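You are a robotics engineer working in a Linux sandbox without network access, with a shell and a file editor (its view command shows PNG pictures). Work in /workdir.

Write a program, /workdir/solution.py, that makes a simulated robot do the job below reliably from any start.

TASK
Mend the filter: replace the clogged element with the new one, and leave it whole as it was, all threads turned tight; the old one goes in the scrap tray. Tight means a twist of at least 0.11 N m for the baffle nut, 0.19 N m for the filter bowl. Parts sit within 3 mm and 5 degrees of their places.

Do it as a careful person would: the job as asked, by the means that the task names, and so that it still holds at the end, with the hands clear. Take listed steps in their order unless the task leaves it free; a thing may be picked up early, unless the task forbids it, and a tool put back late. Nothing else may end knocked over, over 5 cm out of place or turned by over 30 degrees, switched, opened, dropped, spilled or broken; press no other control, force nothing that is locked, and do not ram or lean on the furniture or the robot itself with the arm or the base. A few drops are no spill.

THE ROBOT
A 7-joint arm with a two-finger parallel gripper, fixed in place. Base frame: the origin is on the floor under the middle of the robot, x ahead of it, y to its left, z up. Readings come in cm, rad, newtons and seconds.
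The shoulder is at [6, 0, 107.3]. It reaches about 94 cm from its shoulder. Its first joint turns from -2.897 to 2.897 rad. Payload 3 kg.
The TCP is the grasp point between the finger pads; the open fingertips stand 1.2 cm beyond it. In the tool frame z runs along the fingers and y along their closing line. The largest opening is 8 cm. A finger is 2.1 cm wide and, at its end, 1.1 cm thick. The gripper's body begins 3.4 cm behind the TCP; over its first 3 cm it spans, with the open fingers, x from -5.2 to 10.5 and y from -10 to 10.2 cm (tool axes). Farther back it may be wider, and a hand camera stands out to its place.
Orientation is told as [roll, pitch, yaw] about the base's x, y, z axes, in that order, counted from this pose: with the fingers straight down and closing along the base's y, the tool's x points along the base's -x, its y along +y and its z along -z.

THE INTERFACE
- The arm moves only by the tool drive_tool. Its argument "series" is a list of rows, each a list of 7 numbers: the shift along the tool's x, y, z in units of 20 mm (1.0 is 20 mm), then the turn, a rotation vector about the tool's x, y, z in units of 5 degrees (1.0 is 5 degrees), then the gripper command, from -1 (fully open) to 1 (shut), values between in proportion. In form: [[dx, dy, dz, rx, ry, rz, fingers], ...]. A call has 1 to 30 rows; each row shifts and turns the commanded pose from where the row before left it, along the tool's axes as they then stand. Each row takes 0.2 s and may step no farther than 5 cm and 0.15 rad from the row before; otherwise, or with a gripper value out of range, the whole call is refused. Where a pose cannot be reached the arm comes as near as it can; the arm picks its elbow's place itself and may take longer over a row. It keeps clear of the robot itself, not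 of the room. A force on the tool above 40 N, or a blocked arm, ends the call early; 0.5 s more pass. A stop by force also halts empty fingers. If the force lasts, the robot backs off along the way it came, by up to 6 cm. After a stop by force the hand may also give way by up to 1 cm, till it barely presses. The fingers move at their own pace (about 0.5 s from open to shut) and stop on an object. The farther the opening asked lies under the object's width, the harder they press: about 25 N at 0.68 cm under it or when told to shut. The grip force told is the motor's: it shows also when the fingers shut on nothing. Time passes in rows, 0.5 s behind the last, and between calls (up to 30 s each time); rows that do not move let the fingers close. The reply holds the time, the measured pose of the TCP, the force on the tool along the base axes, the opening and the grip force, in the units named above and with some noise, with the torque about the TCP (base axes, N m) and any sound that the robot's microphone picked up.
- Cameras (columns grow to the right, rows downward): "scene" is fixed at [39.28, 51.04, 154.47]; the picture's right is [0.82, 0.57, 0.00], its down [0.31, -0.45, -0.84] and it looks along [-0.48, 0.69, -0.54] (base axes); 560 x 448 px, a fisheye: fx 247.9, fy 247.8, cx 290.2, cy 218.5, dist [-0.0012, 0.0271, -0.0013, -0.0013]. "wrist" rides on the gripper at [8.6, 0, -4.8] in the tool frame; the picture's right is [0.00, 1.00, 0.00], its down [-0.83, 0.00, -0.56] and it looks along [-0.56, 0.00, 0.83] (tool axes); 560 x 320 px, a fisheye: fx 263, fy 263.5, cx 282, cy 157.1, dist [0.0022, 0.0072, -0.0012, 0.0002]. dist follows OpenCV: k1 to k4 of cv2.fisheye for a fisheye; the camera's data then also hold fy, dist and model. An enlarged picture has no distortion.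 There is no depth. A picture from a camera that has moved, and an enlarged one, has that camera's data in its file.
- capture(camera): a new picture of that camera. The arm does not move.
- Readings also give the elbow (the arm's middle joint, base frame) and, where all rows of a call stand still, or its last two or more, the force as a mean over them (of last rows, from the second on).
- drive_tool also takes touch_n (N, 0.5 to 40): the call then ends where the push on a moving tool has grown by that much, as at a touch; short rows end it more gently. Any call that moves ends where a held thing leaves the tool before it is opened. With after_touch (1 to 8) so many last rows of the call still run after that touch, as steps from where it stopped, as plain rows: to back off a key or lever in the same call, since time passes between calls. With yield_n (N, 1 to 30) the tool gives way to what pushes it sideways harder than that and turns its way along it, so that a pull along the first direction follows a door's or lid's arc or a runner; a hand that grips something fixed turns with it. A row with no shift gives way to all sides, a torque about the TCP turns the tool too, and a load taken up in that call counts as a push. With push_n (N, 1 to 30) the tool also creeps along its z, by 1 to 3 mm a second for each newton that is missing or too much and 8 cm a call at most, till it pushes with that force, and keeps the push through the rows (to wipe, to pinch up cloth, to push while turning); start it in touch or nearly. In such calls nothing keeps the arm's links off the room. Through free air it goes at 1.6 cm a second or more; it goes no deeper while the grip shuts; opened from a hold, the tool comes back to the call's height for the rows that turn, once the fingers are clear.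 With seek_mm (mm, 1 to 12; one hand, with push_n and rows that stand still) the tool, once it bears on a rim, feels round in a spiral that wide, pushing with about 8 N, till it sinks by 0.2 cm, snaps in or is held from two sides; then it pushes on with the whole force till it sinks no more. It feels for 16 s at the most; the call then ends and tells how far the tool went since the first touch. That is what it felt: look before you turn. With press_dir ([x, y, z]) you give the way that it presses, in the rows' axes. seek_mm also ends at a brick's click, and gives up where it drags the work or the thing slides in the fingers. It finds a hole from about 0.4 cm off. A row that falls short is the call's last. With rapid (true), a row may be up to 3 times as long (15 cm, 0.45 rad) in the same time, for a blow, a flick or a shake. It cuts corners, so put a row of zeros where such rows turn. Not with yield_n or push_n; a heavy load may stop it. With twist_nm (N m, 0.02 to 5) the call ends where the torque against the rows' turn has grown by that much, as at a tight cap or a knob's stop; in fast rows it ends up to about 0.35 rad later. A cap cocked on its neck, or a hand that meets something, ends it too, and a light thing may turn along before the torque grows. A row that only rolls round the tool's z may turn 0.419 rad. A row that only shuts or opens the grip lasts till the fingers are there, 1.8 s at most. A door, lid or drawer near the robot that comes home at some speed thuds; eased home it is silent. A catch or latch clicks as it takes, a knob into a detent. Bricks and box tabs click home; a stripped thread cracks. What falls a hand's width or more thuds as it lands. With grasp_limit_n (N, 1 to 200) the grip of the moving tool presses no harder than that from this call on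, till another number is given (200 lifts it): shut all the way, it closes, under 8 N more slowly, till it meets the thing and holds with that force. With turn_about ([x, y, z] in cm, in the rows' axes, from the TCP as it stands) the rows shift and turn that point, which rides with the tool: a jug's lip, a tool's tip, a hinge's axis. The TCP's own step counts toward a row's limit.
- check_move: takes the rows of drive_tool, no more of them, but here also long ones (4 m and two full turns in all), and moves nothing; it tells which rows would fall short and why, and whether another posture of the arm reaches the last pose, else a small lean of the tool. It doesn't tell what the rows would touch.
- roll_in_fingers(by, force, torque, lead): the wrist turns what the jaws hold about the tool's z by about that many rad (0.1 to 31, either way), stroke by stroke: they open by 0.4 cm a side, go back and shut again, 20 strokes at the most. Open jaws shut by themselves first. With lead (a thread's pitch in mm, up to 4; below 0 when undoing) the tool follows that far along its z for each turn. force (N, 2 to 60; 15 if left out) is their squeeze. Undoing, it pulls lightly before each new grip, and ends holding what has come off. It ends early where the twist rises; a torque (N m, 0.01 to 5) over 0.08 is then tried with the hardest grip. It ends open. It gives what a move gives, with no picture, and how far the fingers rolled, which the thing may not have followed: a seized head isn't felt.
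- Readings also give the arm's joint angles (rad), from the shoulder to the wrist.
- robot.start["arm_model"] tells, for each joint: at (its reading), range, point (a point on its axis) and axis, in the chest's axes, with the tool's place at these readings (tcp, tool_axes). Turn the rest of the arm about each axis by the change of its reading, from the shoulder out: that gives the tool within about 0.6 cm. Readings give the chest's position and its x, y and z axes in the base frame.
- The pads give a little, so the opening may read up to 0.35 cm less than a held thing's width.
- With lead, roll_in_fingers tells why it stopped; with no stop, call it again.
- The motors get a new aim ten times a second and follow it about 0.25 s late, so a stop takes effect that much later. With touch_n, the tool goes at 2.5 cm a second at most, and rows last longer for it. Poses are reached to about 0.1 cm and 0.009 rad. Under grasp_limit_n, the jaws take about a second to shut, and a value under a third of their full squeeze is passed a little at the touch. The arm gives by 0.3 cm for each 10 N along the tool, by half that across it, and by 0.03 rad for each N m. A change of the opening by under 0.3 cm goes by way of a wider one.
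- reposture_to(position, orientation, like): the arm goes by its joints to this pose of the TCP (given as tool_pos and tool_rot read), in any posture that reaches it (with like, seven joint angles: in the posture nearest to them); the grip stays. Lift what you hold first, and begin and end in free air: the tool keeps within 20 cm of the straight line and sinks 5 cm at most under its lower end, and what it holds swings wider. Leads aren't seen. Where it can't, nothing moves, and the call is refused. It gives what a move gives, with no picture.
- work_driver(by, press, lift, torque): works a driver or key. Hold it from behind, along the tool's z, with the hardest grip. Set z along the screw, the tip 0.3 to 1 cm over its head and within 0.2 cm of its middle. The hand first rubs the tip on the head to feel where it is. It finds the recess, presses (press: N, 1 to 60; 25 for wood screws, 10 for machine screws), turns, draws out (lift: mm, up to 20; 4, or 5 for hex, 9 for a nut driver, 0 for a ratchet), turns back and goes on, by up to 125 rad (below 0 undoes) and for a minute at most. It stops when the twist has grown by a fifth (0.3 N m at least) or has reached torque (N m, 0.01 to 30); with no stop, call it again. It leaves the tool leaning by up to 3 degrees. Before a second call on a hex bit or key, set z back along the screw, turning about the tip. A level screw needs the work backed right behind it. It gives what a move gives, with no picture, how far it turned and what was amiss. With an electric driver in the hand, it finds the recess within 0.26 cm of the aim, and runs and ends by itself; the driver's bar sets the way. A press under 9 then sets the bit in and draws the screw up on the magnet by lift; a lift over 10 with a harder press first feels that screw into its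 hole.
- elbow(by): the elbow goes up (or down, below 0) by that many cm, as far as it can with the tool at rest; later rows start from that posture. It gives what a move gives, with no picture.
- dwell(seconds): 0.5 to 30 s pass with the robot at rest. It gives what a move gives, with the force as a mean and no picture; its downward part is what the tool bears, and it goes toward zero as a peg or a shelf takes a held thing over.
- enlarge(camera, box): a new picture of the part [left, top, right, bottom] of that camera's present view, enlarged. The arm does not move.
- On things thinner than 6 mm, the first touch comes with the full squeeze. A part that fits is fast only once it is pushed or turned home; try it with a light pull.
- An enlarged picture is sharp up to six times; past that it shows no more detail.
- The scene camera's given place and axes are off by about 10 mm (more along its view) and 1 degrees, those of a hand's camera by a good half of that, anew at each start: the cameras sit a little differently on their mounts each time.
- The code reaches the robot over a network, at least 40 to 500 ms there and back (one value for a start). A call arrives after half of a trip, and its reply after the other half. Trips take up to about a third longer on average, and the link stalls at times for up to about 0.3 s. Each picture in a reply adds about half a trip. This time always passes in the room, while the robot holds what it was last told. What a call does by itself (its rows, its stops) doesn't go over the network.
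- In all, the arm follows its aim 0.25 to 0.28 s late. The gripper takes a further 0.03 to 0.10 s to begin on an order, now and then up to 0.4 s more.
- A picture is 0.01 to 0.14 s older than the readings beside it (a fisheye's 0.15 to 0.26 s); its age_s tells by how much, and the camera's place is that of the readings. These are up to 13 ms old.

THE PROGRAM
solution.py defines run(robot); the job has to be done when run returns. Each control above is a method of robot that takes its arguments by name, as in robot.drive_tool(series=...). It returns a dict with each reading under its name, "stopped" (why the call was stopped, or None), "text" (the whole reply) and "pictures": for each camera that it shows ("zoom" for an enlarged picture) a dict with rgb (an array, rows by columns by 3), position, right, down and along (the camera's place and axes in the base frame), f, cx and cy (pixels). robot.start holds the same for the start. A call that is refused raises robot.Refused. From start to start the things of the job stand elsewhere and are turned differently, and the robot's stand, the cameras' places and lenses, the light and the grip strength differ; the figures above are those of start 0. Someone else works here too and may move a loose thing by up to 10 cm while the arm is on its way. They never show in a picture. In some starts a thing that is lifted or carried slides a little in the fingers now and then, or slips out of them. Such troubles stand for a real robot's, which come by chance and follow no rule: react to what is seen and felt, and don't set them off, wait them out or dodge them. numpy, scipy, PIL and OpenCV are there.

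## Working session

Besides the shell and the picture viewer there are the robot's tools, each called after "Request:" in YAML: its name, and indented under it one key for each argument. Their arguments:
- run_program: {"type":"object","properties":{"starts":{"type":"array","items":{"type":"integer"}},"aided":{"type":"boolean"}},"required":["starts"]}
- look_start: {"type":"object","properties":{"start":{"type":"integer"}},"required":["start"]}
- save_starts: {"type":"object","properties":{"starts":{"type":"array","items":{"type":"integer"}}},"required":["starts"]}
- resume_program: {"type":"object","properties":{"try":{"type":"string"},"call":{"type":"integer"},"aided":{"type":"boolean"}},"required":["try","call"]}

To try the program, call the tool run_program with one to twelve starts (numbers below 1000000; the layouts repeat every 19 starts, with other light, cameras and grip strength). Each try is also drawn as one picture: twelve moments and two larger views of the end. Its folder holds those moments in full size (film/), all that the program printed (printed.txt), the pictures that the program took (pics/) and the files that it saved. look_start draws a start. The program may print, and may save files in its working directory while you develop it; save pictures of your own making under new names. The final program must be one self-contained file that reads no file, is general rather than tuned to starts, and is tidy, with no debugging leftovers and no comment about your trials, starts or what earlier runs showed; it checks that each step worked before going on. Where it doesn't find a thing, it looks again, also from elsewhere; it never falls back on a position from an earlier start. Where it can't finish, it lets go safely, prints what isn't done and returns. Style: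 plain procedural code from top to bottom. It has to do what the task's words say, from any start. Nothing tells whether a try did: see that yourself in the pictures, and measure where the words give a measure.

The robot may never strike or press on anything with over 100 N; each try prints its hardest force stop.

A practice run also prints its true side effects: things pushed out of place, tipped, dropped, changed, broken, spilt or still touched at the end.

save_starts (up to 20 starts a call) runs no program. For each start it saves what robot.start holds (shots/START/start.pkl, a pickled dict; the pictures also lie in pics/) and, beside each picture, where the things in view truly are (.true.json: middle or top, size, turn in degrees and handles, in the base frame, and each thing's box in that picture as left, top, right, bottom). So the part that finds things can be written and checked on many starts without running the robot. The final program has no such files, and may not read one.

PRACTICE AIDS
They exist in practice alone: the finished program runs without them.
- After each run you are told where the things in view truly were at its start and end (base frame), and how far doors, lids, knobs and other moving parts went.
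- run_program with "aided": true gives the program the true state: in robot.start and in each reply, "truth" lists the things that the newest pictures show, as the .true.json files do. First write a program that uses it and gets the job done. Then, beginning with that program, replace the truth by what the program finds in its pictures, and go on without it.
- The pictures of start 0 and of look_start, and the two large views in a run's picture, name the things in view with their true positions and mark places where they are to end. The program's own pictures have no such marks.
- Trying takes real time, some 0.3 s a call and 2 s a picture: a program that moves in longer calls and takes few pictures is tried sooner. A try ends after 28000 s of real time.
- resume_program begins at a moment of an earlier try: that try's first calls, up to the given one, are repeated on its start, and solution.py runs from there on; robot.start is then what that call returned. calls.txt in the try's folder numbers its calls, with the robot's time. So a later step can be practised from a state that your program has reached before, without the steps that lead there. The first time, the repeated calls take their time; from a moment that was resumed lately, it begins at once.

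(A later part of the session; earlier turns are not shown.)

View /tmp/w1.png

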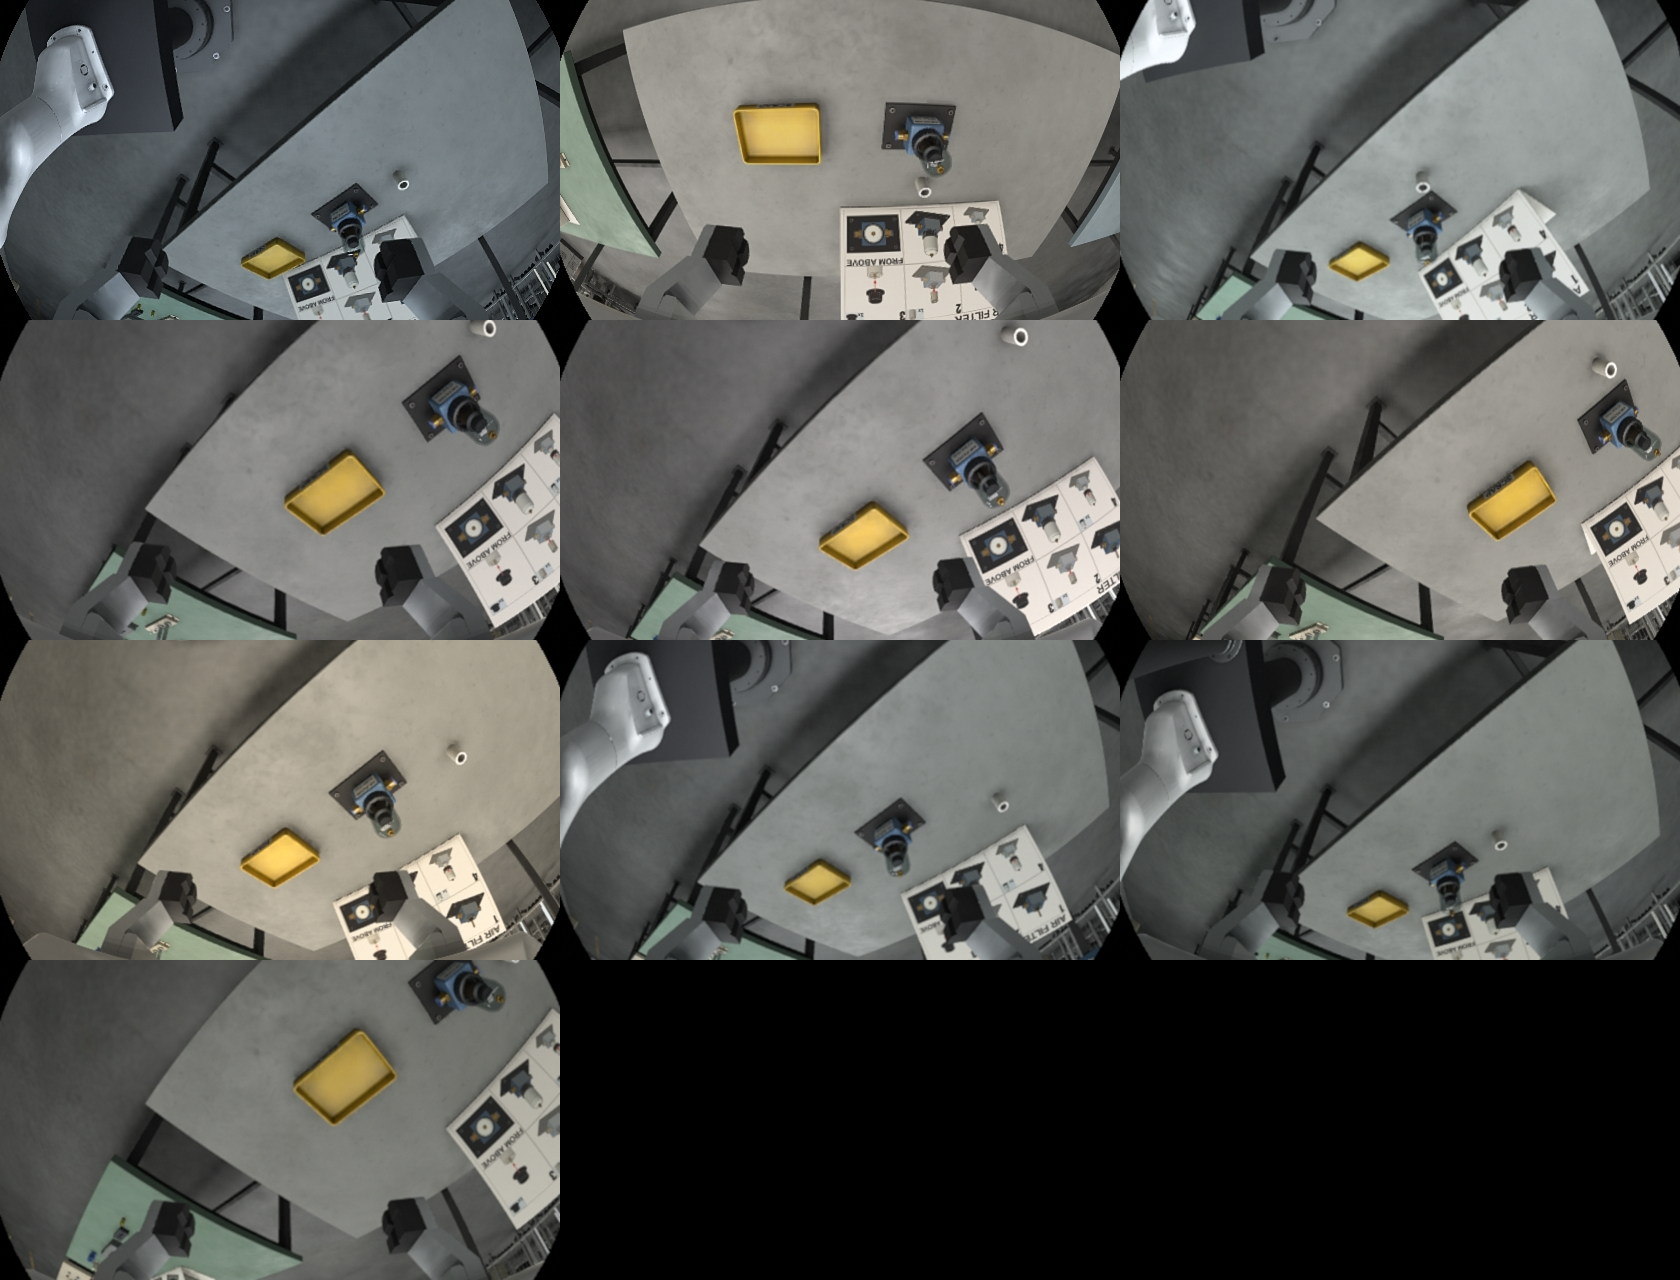

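View /tmp/w2.png

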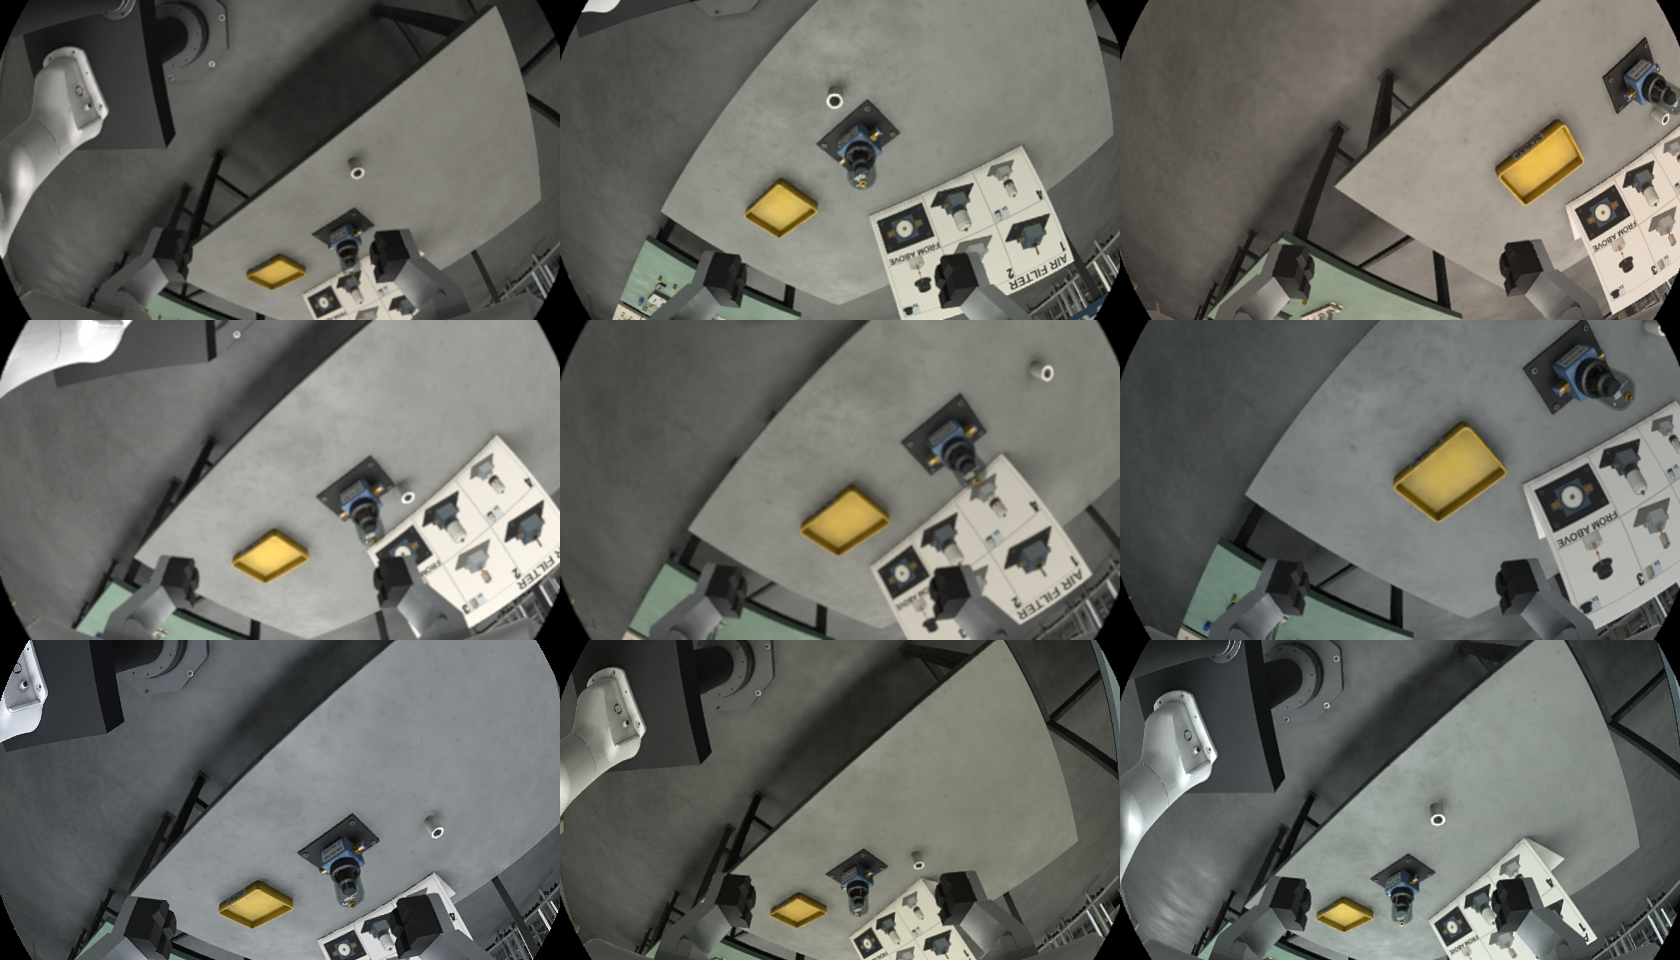

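View /tmp/s.png

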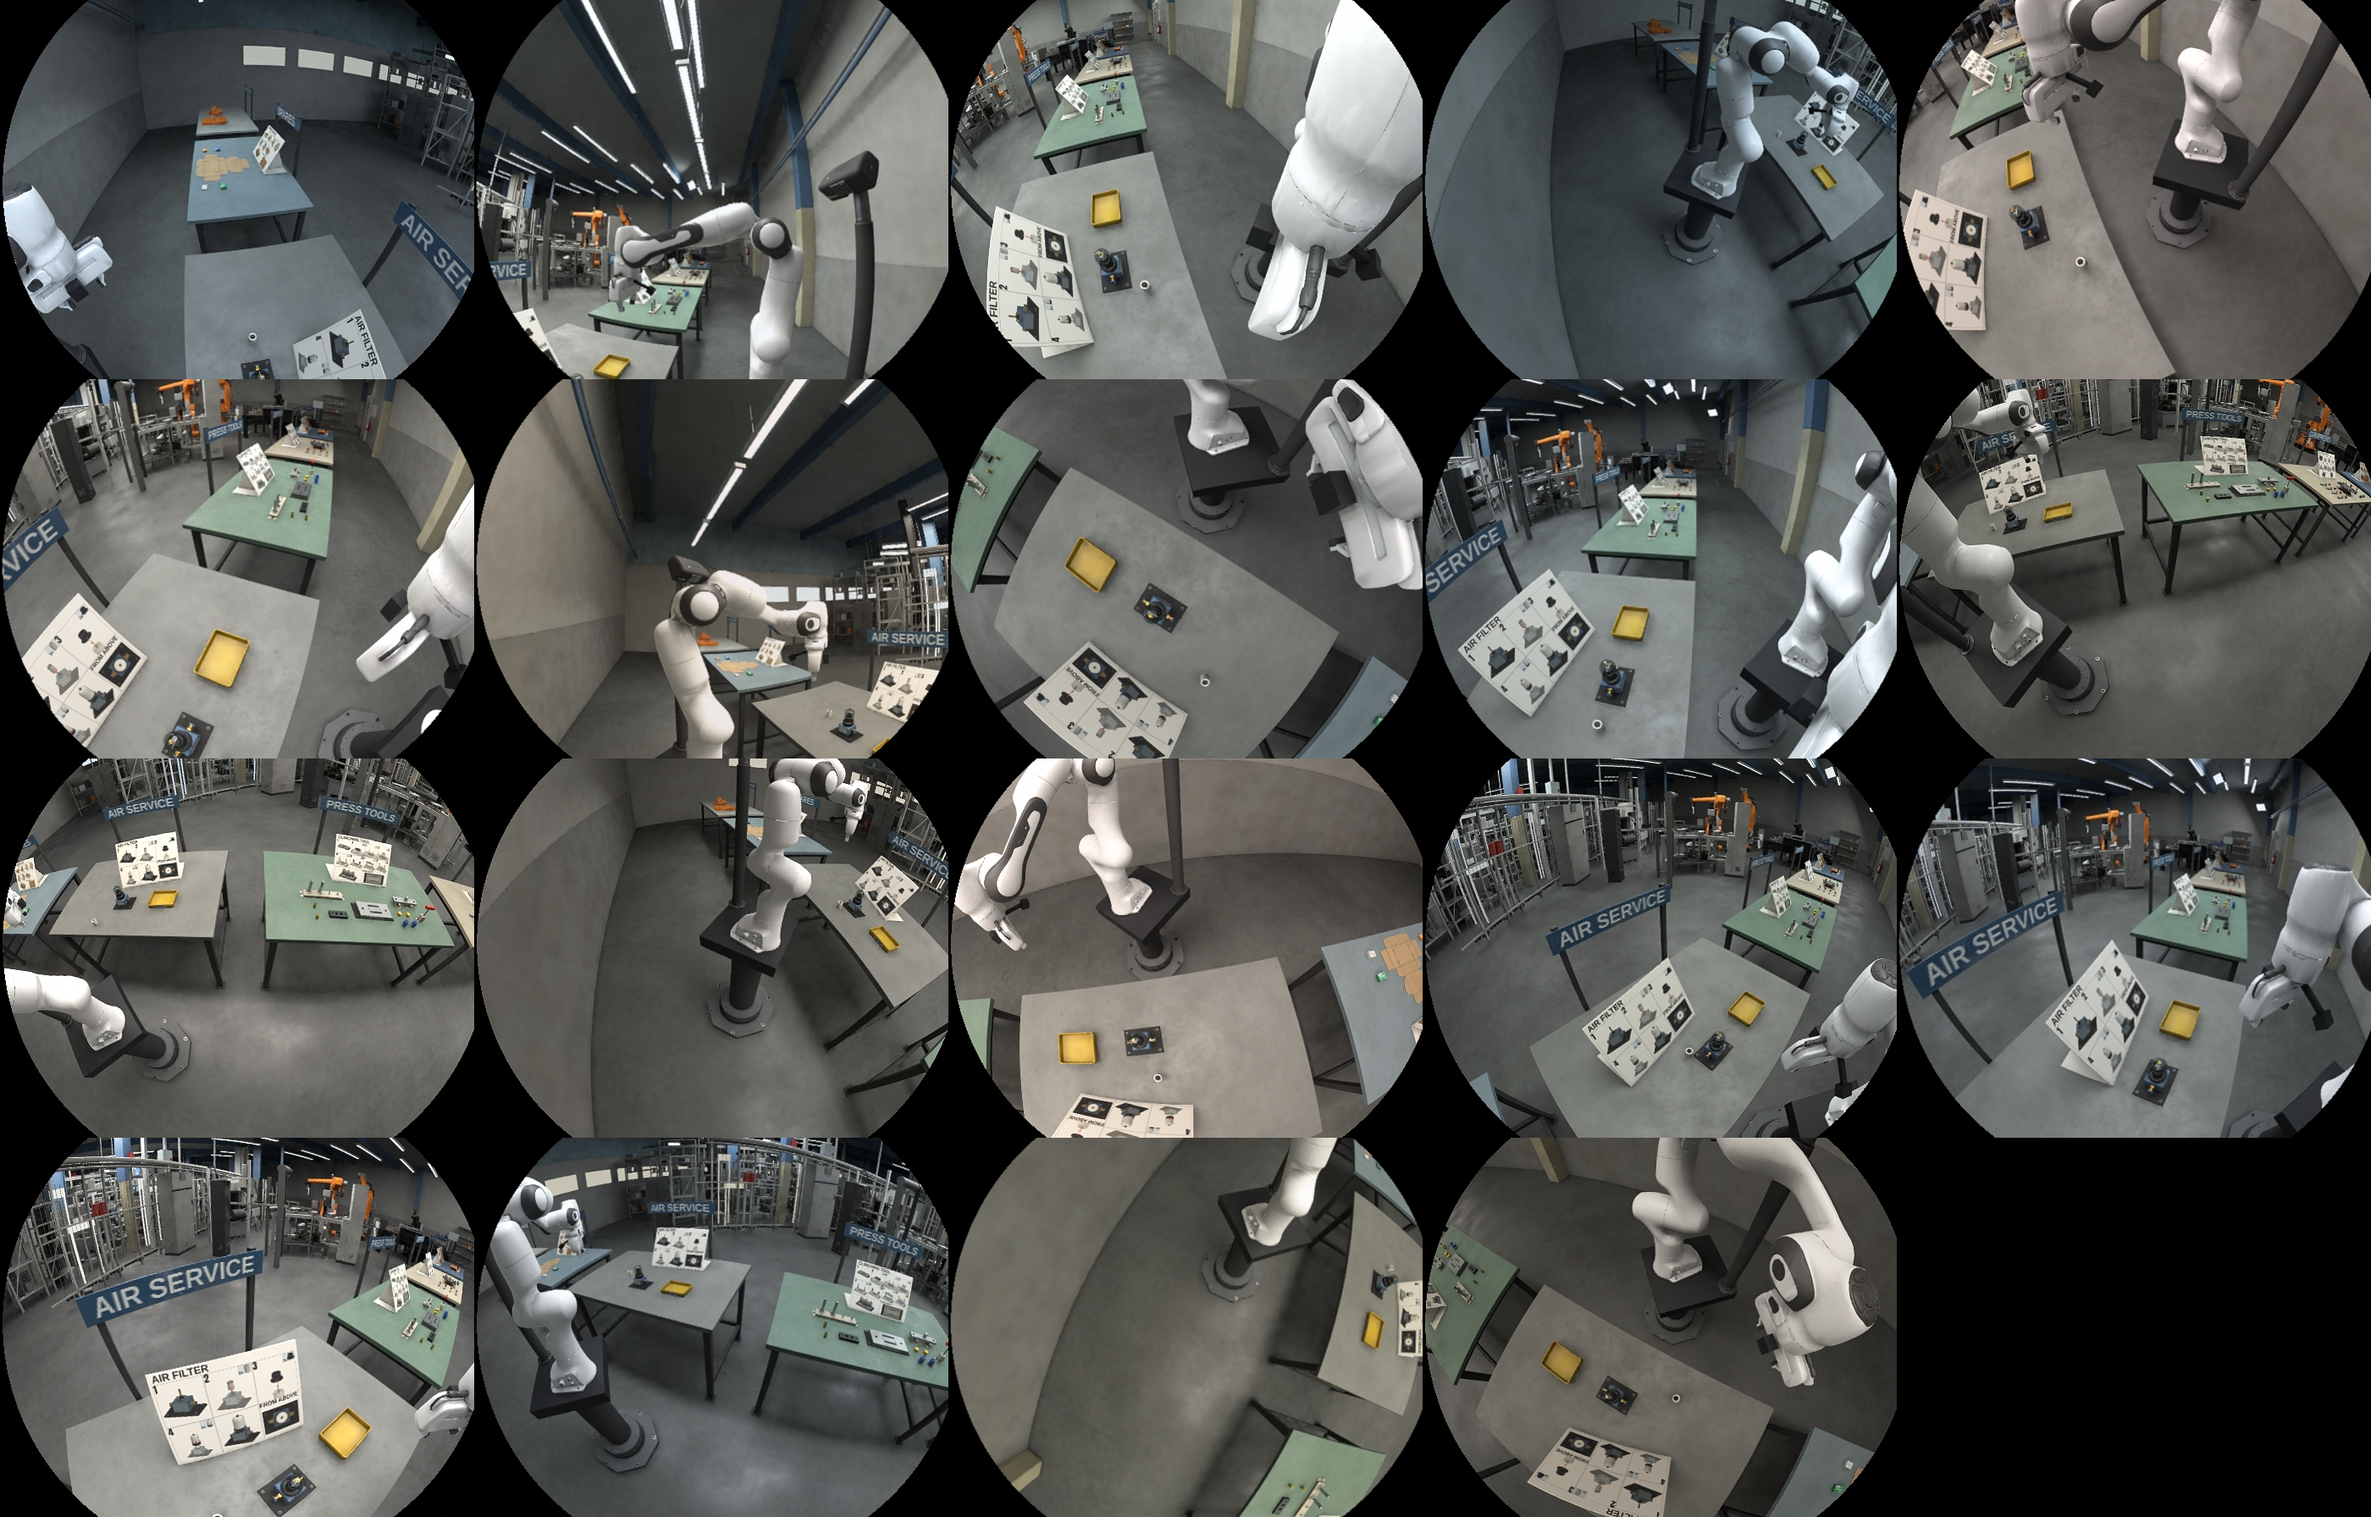

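```bash
mkdir -p /workdir/dev; cd /workdir; cat > dev/lib.py <<'EOF'
import numpy as np, cv2
from scipy.spatial.transform import Rotation as Rot
R0 = np.diag([-1.0, 1.0, -1.0])
S = {}
def rot_of(rpy): return Rot.from_euler('xyz', rpy).as_matrix() @ R0
def note(r, tag=''):
    S['r'] = r
    S['p'] = np.array(r['tool_pos'], float); S['R'] = rot_of(r['tool_rot'])
    print(tag, 't', r['clock'], 'p', r['tool_pos'], 'rot', r['tool_rot'], 'F', r['wrist_force'], 'M', r['moment'], 'gap', r['finger_gap'], r['finger_force'], 'stop', r['stopped'])
    extra=[l for l in r['text'].split('\n') if l.split(':')[0] not in ('clock','tool_pos','tool_rot','wrist_force','moment','finger_gap','finger_force','joint angles','elbow','chest position','chest axes')]
    if extra: print('      ', extra)
    return r
def rows_to(p, R, g, step=4.0, turn=0.13, p0=None, R0_=None):
    p0 = S['p'] if p0 is None else p0; Ra = S['R'] if R0_ is None else R0_
    rv = Rot.from_matrix(Ra.T @ R).as_rotvec()
    n = int(max(1, np.ceil(np.linalg.norm(p - p0) / step), np.ceil(np.linalg.norm(rv) / turn)))
    rows = []
    for i in range(n):
        Ri = Ra @ Rot.from_rotvec(rv * i / n).as_matrix()
        rows.append([*map(float, Ri.T @ (p - p0) / n / 2), *map(float, np.degrees(rv / n) / 5), float(g)])
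    return rows
def go(robot, p, R, g, step=4.0, tag='go', **kw):
    rows = rows_to(np.array(p, float), R, g, step)
    for i in range(0, len(rows), 30):
        r = note(robot.drive_tool(series=rows[i:i + 30], **kw), tag)
        if r['stopped']: break
    return r
def down(yaw, pitch=0): return Rot.from_euler('z', yaw).as_matrix() @ Rot.from_euler('y', pitch).as_matrix() @ R0
def truth(r): return {t['name']: t for t in r.get('truth', [])}
EOF
cat > dev/e1.py <<'EOF'
def run(robot):
    note(robot.start)
    print(robot.start.keys()); print(robot.start['truth'])
    T = truth(robot.start)
    c = np.array(T['filter bowl']['centre']); yaw = np.radians(45)
    u = np.array([np.cos(yaw), np.sin(yaw), 0]); v = np.array([-u[1], u[0], 0])
    c[2] = 0; Z = np.array([0, 0, 1.])
    r = go(robot, c - 5 * u + 112 * Z, down(yaw), -1)
    print(r.keys(), r['pictures'].keys()); print(r['text'])
    robot.capture(camera='wrist')
    r = go(robot, c + 105 * Z, down(yaw, -0.4), -1)
    robot.capture(camera='wrist')
    robot.enlarge(camera='wrist', box=[140, 60, 420, 260])
    r = go(robot, c + 95 * Z, down(yaw), -1)
    robot.capture(camera='wrist')
    r = robot.enlarge(camera='wrist', box=[200, 40, 360, 220])
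    print({k: (x if k != 'rgb' else x.shape) for k, x in r['pictures']['zoom'].items()}); print(r['text'])
    r = go(robot, c - 14 * u + 95 * Z, down(yaw), -1)
    r = go(robot, c - 12 * u + 84 * Z, down(yaw, -0.5), -1)
    robot.capture(camera='wrist')
    r = robot.enlarge(camera='wrist', box=[200, 80, 360, 280])
    print(r['truth'])
EOF
cat dev/lib.py dev/e1.py > solution.py
```

```text
(no output)
```

Request:
run_program:
  starts: [0]
  aided: true

```text
start 0: the program ran to its end; ended at 10 s after 12 calls; force stops 0; side effects: none; picture: runs/003_start0/film.png
truly, at the start (base frame, cm): new element middle [27.7, 70.8, 76.0], turned 81.0 degrees; baffle nut middle [38.2, 59.4, 84.5], turned -45.0 degrees; filter bowl middle [38.2, 59.4, 84.2], turned -45.0 degrees; clogged element middle [38.2, 59.4, 81.6], turned -45.0 degrees; scrap tray top [58.0, 41.0, 74.5], turned -45.0 degrees
truly, at the end (base frame, cm): new element middle [27.7, 70.8, 76.0], turned 81.0 degrees; baffle nut middle [38.2, 59.4, 84.5], turned -45.0 degrees; filter bowl middle [38.2, 59.4, 84.2], turned -45.0 degrees; clogged element middle [38.2, 59.4, 81.6], turned -45.0 degrees; scrap tray middle [58.0, 41.0, 75.5], turned -45.0 degrees; leaflet middle [61.7, 66.2, 87.3], turned -51.0 degrees
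, 'wrist_force', 'moment', 'finger_gap', 'finger_force', 'joint angles', 'elbow', "joints allow a turn about the tool's z of", 'chest position', 'chest axes', 'truth', 'pictures']) dict_keys([])
clock: 2.6
tool_pos: [34.92, 55.74, 111.9]
tool_rot: [0.0, 0.007, 0.791]
wrist_force: [0.2, 0.3, -0.6]
moment: [-0.02, 0.02, -0.01]
finger_gap: 7.99
finger_force: 0.1
joint angles: [0.78, 0.234, 0.349, 1.653, -0.08, 1.274, 0.353]
elbow: [14.58, 12.52, 136.09]
joints allow a turn about the tool's z of: [1.745, -4.014]
chest position: [0.01, 0.01, 107.29]
chest axes: [[1.0, 0.0, 0.0], [0.0, 1.0, -0.0001], [0.0, 0.0001, 1.0]]
go t 4.3 p [38.03, 59.47, 105.05] rot [0.002, -0.403, 0.777] F [-0.5, 0.3, -0.9] M [0.0, 0.02, -0.03] gap 7.99 0.1 stop None
       ["joints allow a turn about the tool's z of: [1.571, -4.538]"]
go t 6.1 p [38.32, 59.31, 95.06] rot [0.002, -0.005, 0.785] F [0.5, 0.3, -0.1] M [-0.01, -0.02, -0.04] gap 7.99 0.2 stop None
       ["joints allow a turn about the tool's z of: [1.92, -4.363]"]
{'position': array([32.3 , 53.22, 99.7 ]), 'right': array([-0.7062,  0.708 ,  0.0012]), 'down': array([0.5853, 0.5829, 0.5636]), 'along': array([ 0.3984,  0.3987, -0.826 ]), 'f': 751.9, 'cx': 286.6, 'cy': 370.7, 'age_s': 0.173, 'rgb': (560, 560, 3)}
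2.86 times; it has an f, cx and cy of its own
go t 8.1 p [28.21, 49.63, 95.07] rot [-0.003, 0.0, 0.784] F [-1.0, 0.4, 0.3] M [-0.02, 0.01, -0.03] gap 7.99 0.0 stop None
       ["joints allow a turn about the tool's z of: [1.571, -4.712]"]
go t 9.8 p [29.67, 50.75, 83.94] rot [-0.002, -0.499, 0.791] F [-0.4, -0.7, -0.2] M [0.0, -0.02, -0.01] gap 7.99 0.0 stop None
       ["joints allow a turn about the tool's z of: [2.793, -5.411]"]
[{'name': 'new element', 'centre': [27.7, 70.8, 76.0], 'size': [2.8, 2.8, 4.0], 'yaw': 81.0, 'tilt': 0, 'foot_top_z': [74.0, 78.0]}, {'name': 'baffle nut', 'centre': [38.2, 59.4, 84.5], 'size': [3.4, 3.4, 1.9], 'yaw': -45.0, 'tilt': 0, 'foot_top_z': [83.6, 85.5]}, {'name': 'filter bowl', 'centre': [38.2, 59.4, 84.2], 'size': [5.6, 5.6, 9.2], 'yaw': -45.0, 'tilt': 0, 'foot_top_z': [79.6, 88.8]}, {'name': 'clogged element', 'centre': [38.2, 59.4, 81.6], 'size': [2.8, 2.8, 4.0], 'yaw': -45.0, 'tilt': 0, 'foot_top_z': [79.6, 83.6]}, {'name': 'scrap tray', 'centre': [58.0, 41.0, 75.5], 'size': [16.0, 12.0, 3.0], 'yaw': -45.0, 'tilt': 0, 'foot_top_z': [74.0, 77.0]}, {'name': 'leaflet', 'centre': [61.7, 66.2, 87.3], 'size': [42.0, 19.3, 26.5], 'yaw': -51.0, 'tilt': 0, 'foot_top_z': [74.0, 100.5]}]
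```

```bash
cd /workdir; ls runs/003_start0 runs/003_start0/pics; cat runs/003_start0/calls.txt | cut -c1-200; head -c 2500 runs/003_start0/printed.txt; cat > dev/mont.py <<'EOF'
import sys, numpy as np
from PIL import Image
def mont(files, n, name, scale=1):
    L=[Image.open(f).convert('RGB') if isinstance(f,str) else Image.fromarray(f) for f in files]
    L=[np.array(a.resize((int(a.width*scale),int(a.height*scale)),Image.LANCZOS)) for a in L]
    h=max(a.shape[0] for a in L);w=max(a.shape[1] for a in L)
    M=np.zeros((h*((len(L)+n-1)//n),w*n,3),np.uint8)
    for i,a in enumerate(L): M[i//n*h:i//n*h+a.shape[0],i%n*w:i%n*w+a.shape[1]]=a
    Image.fromarray(M).save(name)
if __name__=='__main__': mont(sys.argv[4:],int(sys.argv[2]),sys.argv[1],float(sys.argv[3]))
EOF
python3 dev/mont.py /tmp/m.png 3 1 $(ls runs/003_start0/pics/*.png | grep -v 000_)
```

```text
runs/003_start0:
calls.txt
film
film.png
pics
printed.txt
solution.py

runs/003_start0/pics:
000_scene.json
000_scene.png
000_wrist.json
000_wrist.png
002_wrist.json
002_wrist.png
004_wrist.json
004_wrist.png
005_zoom.json
005_zoom.png
008_wrist.json
008_wrist.png
009_zoom.json
009_zoom.png
012_wrist.json
012_wrist.png
013_zoom.json
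013_zoom.png
1 2.6 s drive_tool
2 2.7 s capture
3 4.3 s drive_tool
4 4.4 s capture
5 4.6 s enlarge
6 6.1 s drive_tool
7 6.2 s capture
8 6.4 s enlarge
9 8.1 s drive_tool
10 9.8 s drive_tool
11 9.9 s capture
12 10.1 s enlarge
 t 0.0 p [-0.02, 43.28, 115.07] rot [0.0, 0.0, 0.002] F [-0.2, 0.3, 0.0] M [0.01, 0.0, 0.04] gap 7.99 0.1 stop None
dict_keys(['stopped', 'text', 'clock', 'tool_pos', 'tool_rot', 'wrist_force', 'moment', 'finger_gap', 'finger_force', 'joint angles', 'elbow', 'chest position', 'chest axes', 'truth', 'pictures', 'arm_model'])
[{'name': 'new element', 'centre': [27.7, 70.8, 76.0], 'size': [2.8, 2.8, 4.0], 'yaw': 81.0, 'tilt': 0, 'foot_top_z': [74.0, 78.0]}, {'name': 'baffle nut', 'centre': [38.2, 59.4, 84.5], 'size': [3.4, 3.4, 1.9], 'yaw': -45.0, 'tilt': 0, 'foot_top_z': [83.6, 85.5]}, {'name': 'filter bowl', 'centre': [38.2, 59.4, 84.2], 'size': [5.6, 5.6, 9.2], 'yaw': -45.0, 'tilt': 0, 'foot_top_z': [79.6, 88.8]}, {'name': 'clogged element', 'centre': [38.2, 59.4, 81.6], 'size': [2.8, 2.8, 4.0], 'yaw': -45.0, 'tilt': 0, 'foot_top_z': [79.6, 83.6]}, {'name': 'scrap tray', 'top': [58.0, 41.0, 74.5], 'size': [14.8, 10.8], 'yaw': -45.0}]
go t 2.6 p [34.92, 55.74, 111.9] rot [0.0, 0.007, 0.791] F [0.2, 0.3, -0.6] M [-0.02, 0.02, -0.01] gap 7.99 0.1 stop None
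       ["joints allow a turn about the tool's z of: [1.745, -4.014]"]
dict_keys(['stopped', 'text', 'clock', 'tool_pos', 'tool_rot', 'wrist_force', 'moment', 'finger_gap', 'finger_force', 'joint angles', 'elbow', "joints allow a turn about the tool's z of", 'chest position', 'chest axes', 'truth', 'pictures']) dict_keys([])
clock: 2.6
tool_pos: [34.92, 55.74, 111.9]
tool_rot: [0.0, 0.007, 0.791]
wrist_force: [0.2, 0.3, -0.6]
moment: [-0.02, 0.02, -0.01]
finger_gap: 7.99
finger_force: 0.1
joint angles: [0.78, 0.234, 0.349, 1.653, -0.08, 1.274, 0.353]
elbow: [14.58, 12.52, 136.09]
joints allow a turn about the tool's z of: [1.745, -4.014]
chest position: [0.01, 0.01, 107.29]
chest axes: [[1.0, 0.0, 0.0], [0.0, 1.0, -0.0001], [0.0, 0.0001, 1.0]]
go t 4.3 p [38.03, 59.47, 105.05] rot [0.002, -0.403, 0.777] F [-0.5, 0.3, -0.9] M [0.0, 0.02, -0.03] gap 7.99 0.1 stop None
       ["joints allow a turn about the tool's z of: [1.571, -4.538]"]
go t 6.1 p [38.32, 59.31, 95.06] rot [0.002, -0.005, 0.785] F [0.5, 0.3, -0.1] M [-0.01, -0.02, -0.04] gap 7.99 0.2 stop None
       ["joints allow a turn about the tool's z of: [1.92, -4.363]"]
{'position': array([32.3 , 53.22, 99.7 ]), 'right': array([-0.7062,  0.708 ,  0.0012]), 'down': array([0.5853, 0.5829, 0.5636]), 'along': array([ 0.3984,  0.3987, -0.826 ]), 'f': 751.9, 'cx': 286.6, 'cy': 370.7, 'age_s': 0.173, 'rgb': (560, 560, 3)}
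2.86 times; it has an f, cx and cy of
```

View /tmp/m.png

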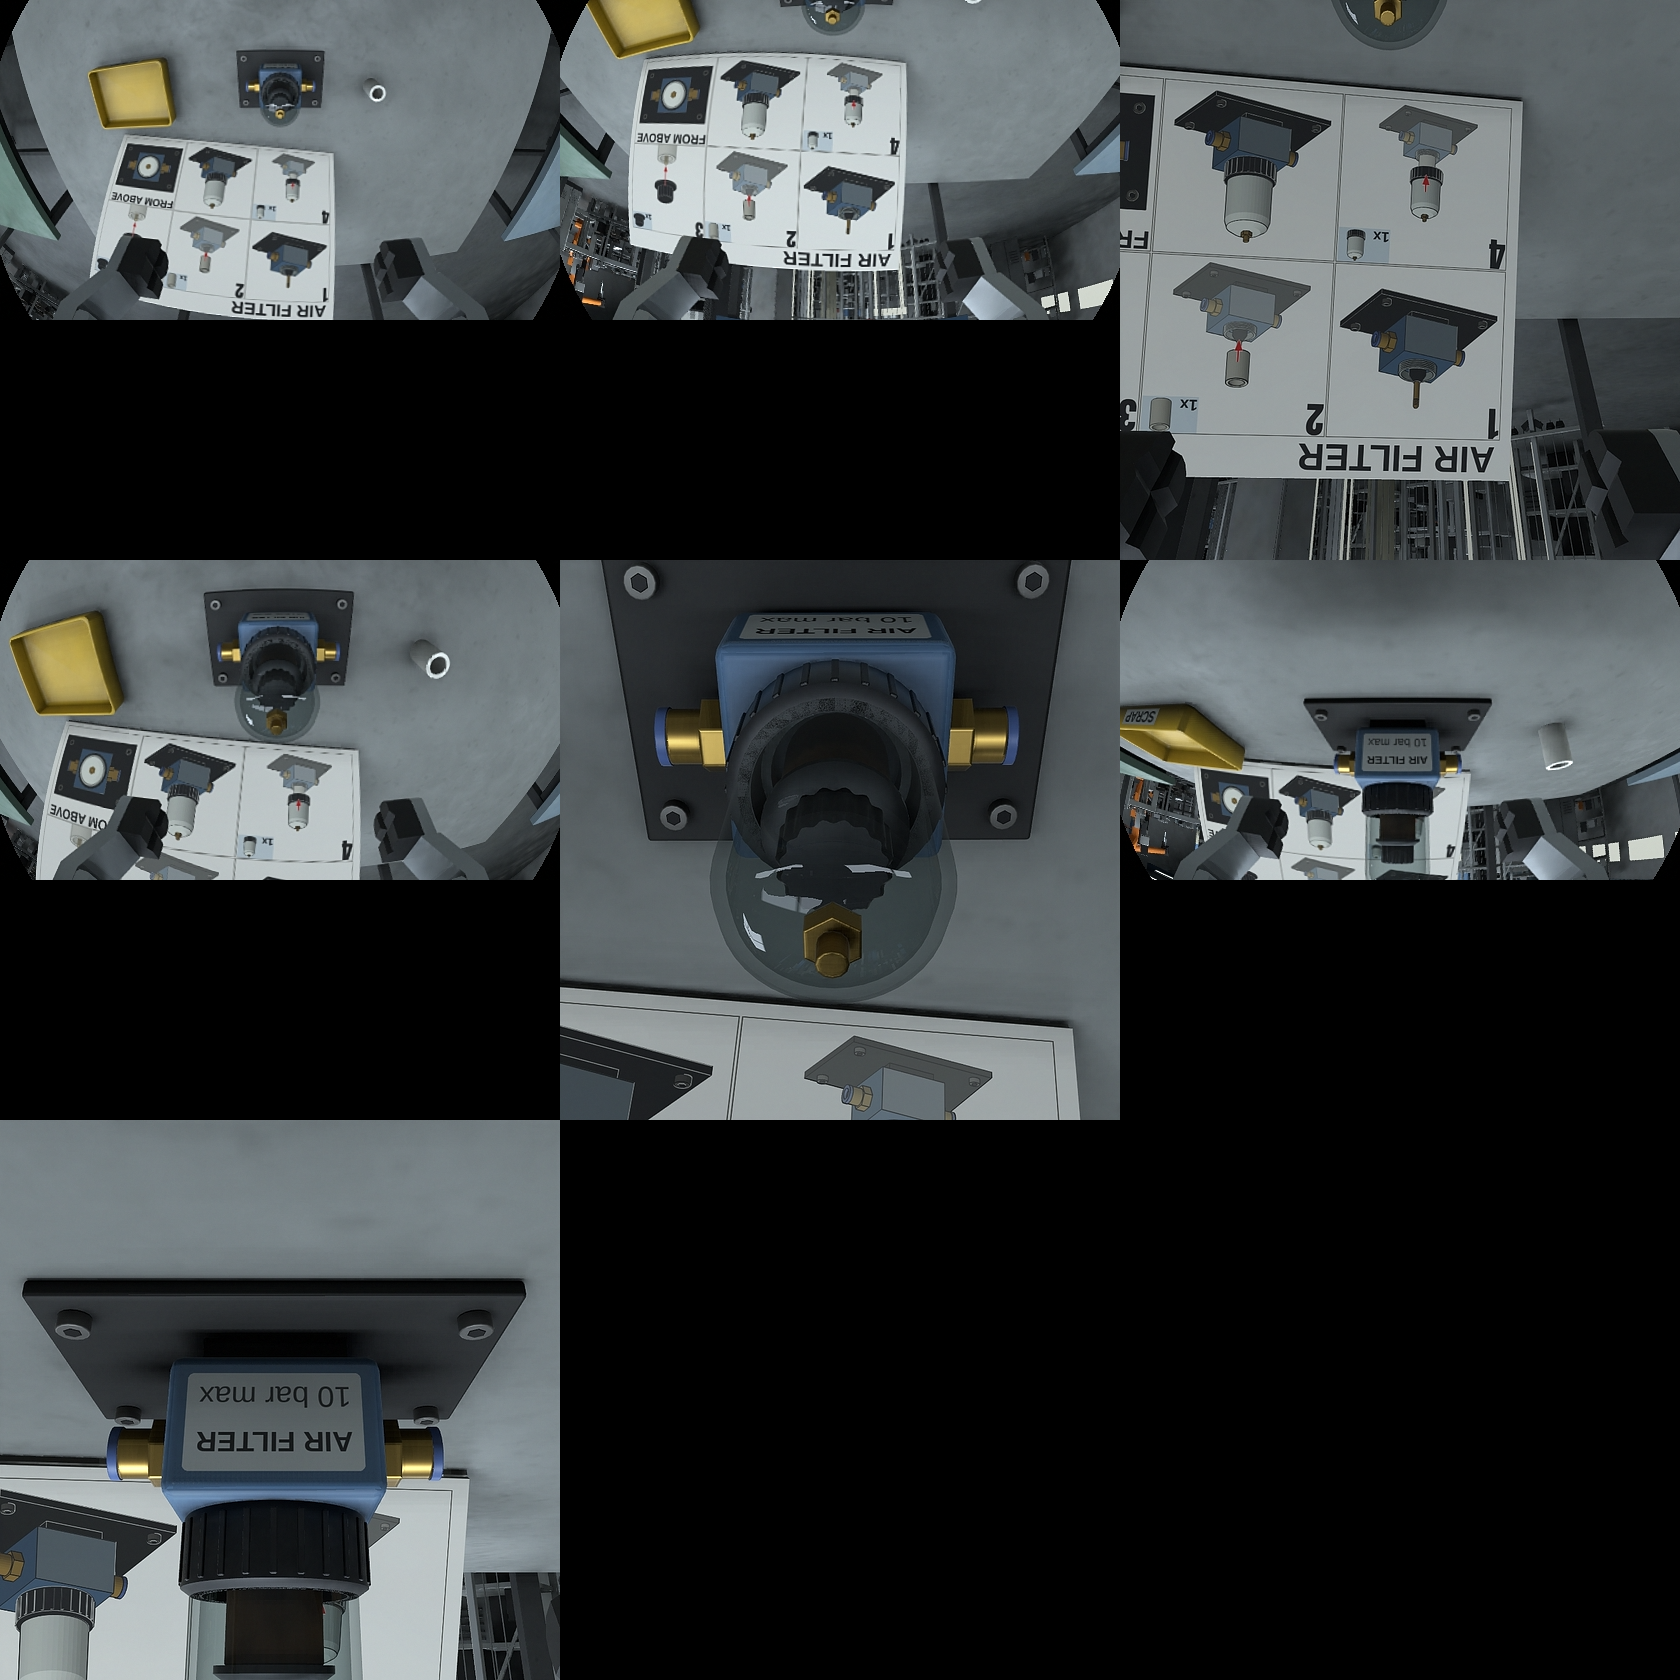

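```bash
cd /workdir; cat > dev/e2.py <<'EOF'
def show(robot, name):
    r = robot.capture(camera='wrist'); print('   TRUTH', truth(r).get(name)); return r
def run(robot):
    note(robot.start)
    T = truth(robot.start)
    c = np.array(T['filter bowl']['centre']); yaw = np.radians(45)
    u = np.array([np.cos(yaw), np.sin(yaw), 0]); v = np.array([-u[1], u[0], 0])
    c[2] = 0; Z = np.array([0, 0, 1.])
    r = go(robot, c - 14 * u + 100 * Z, down(yaw), -1)
    r = go(robot, c - 14 * u + 88 * Z, down(yaw, -0.9), -1)
    robot.capture(camera='wrist')
    r = robot.enlarge(camera='wrist', box=[200, 60, 360, 260])
    r = go(robot, c - 14 * u + 100 * Z, down(yaw), -1)
    r = go(robot, c + 95 * Z, down(yaw), -1)
    r = go(robot, c + 95 * Z, down(yaw), -1)
    r = go(robot, c + 86.2 * Z, down(yaw), -1, touch_n=5)
    r = go(robot, c + 86.2 * Z, down(yaw), -1, touch_n=5)
    show(robot, 'filter bowl')
    note(robot.drive_tool(series=[[0,0,0,0,0,0,1]]*2), 'shut')
    show(robot, 'filter bowl')
    for i in range(8):
        r = note(robot.roll_in_fingers(by=-3.14, force=40, lead=-2), 'roll')
        print(r['text'].split('\n')[0], list(r.keys()))
        print('   TRUTH', truth(r).get('filter bowl'))
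        if r['finger_force'] > 5: break
    show(robot, 'filter bowl')
EOF
cat dev/lib.py dev/e2.py > solution.py
```

```text
(no output)
```

Request:
run_program:
  starts: [0]
  aided: true

```text
start 0: the program ran to its end; ended at 188 s after 21 calls; force stops 0; side effects: none; picture: runs/004_start0/film.png
truly, at the start (base frame, cm): new element middle [27.7, 70.8, 76.0], turned 81.0 degrees; baffle nut middle [38.2, 59.4, 84.5], turned -45.0 degrees; filter bowl middle [38.2, 59.4, 84.2], turned -45.0 degrees; clogged element middle [38.2, 59.4, 81.6], turned -45.0 degrees; scrap tray top [58.0, 41.0, 74.5], turned -45.0 degrees
truly, at the end (base frame, cm): new element middle [27.7, 70.8, 76.0], turned 81.0 degrees; baffle nut middle [38.2, 59.4, 84.5], turned -45.0 degrees; filter bowl middle [38.2, 59.4, 84.8], turned -41.0 degrees; clogged element middle [38.2, 59.4, 81.6], turned -45.0 degrees; scrap tray top [58.0, 41.0, 74.5], turned -45.0 degrees; leaflet middle [61.7, 66.2, 87.3], turned -51.0 degrees; scrap tray middle [58.0, 41.0, 75.5], turned -45.0 degrees
38.18, 59.43, 86.85] rot [-0.004, 0.004, -2.351] F [0.4, 0.1, 0.9] M [0.0, 0.02, -0.01] gap 7.4 0.1 stop None
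       ['mean force: [0.12, -0.05, 0.15]', 'fingers rolled: -3.142', 'strokes: 2']
clock: 114.6 ['stopped', 'text', 'clock', 'tool_pos', 'tool_rot', 'wrist_force', 'mean force', 'moment', 'finger_gap', 'finger_force', 'joint angles', 'elbow', 'chest position', 'chest axes', 'fingers rolled', 'strokes', 'truth', 'pictures']
   TRUTH {'name': 'filter bowl', 'centre': [38.2, 59.4, 84.7], 'size': [5.6, 5.6, 9.2], 'yaw': 137.0, 'tilt': 0, 'foot_top_z': [80.1, 89.3]}
roll t 134.6 p [38.19, 59.44, 87.0] rot [-0.007, -0.002, -2.351] F [0.4, 0.6, -0.5] M [-0.02, -0.03, 0.02] gap 7.41 0.0 stop None
       ['mean force: [-0.19, 0.13, -0.02]', 'fingers rolled: -3.142', 'strokes: 2']
clock: 134.6 ['stopped', 'text', 'clock', 'tool_pos', 'tool_rot', 'wrist_force', 'mean force', 'moment', 'finger_gap', 'finger_force', 'joint angles', 'elbow', 'chest position', 'chest axes', 'fingers rolled', 'strokes', 'truth', 'pictures']
   TRUTH {'name': 'filter bowl', 'centre': [38.2, 59.4, 84.8], 'size': [5.6, 5.6, 9.2], 'yaw': -43.0, 'tilt': 0, 'foot_top_z': [80.2, 89.4]}
roll t 161.1 p [38.31, 59.56, 87.33] rot [0.004, -0.002, -2.392] F [0.3, 0.1, 0.4] M [0.01, 0.01, -0.01] gap 7.45 0.0 stop None
       ['mean force: [0.02, -0.33, -0.01]', 'fingers rolled: -3.142', 'strokes: 3']
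clock: 161.1 ['stopped', 'text', 'clock', 'tool_pos', 'tool_rot', 'wrist_force', 'mean force', 'moment', 'finger_gap', 'finger_force', 'joint angles', 'elbow', 'chest position', 'chest axes', 'fingers rolled', 'strokes', 'truth', 'pictures']
   TRUTH {'name': 'filter bowl', 'centre': [38.2, 59.4, 84.8], 'size': [5.6, 5.6, 9.2], 'yaw': -41.0, 'tilt': 0, 'foot_top_z': [80.2, 89.4]}
roll t 188.2 p [38.11, 59.34, 87.58] rot [0.007, 0.005, -2.431] F [0.1, 0.9, 1.0] M [0.04, 0.02, 0.04] gap 7.34 0.1 stop None
       ['mean force: [0.03, 0.13, 0.18]', 'fingers rolled: -3.142', 'strokes: 3']
clock: 188.2 ['stopped', 'text', 'clock', 'tool_pos', 'tool_rot', 'wrist_force', 'mean force', 'moment', 'finger_gap', 'finger_force', 'joint angles', 'elbow', 'chest position', 'chest axes', 'fingers rolled', 'strokes', 'truth', 'pictures']
   TRUTH {'name': 'filter bowl', 'centre': [38.2, 59.4, 84.8], 'size': [5.6, 5.6, 9.2], 'yaw': -41.0, 'tilt': 0, 'foot_top_z': [80.2, 89.4]}
   TRUTH {'name': 'filter bowl', 'centre': [38.2, 59.4, 84.8], 'size': [5.6, 5.6, 9.2], 'yaw': -41.0, 'tilt': 0, 'foot_top_z': [80.2, 89.4]}
```

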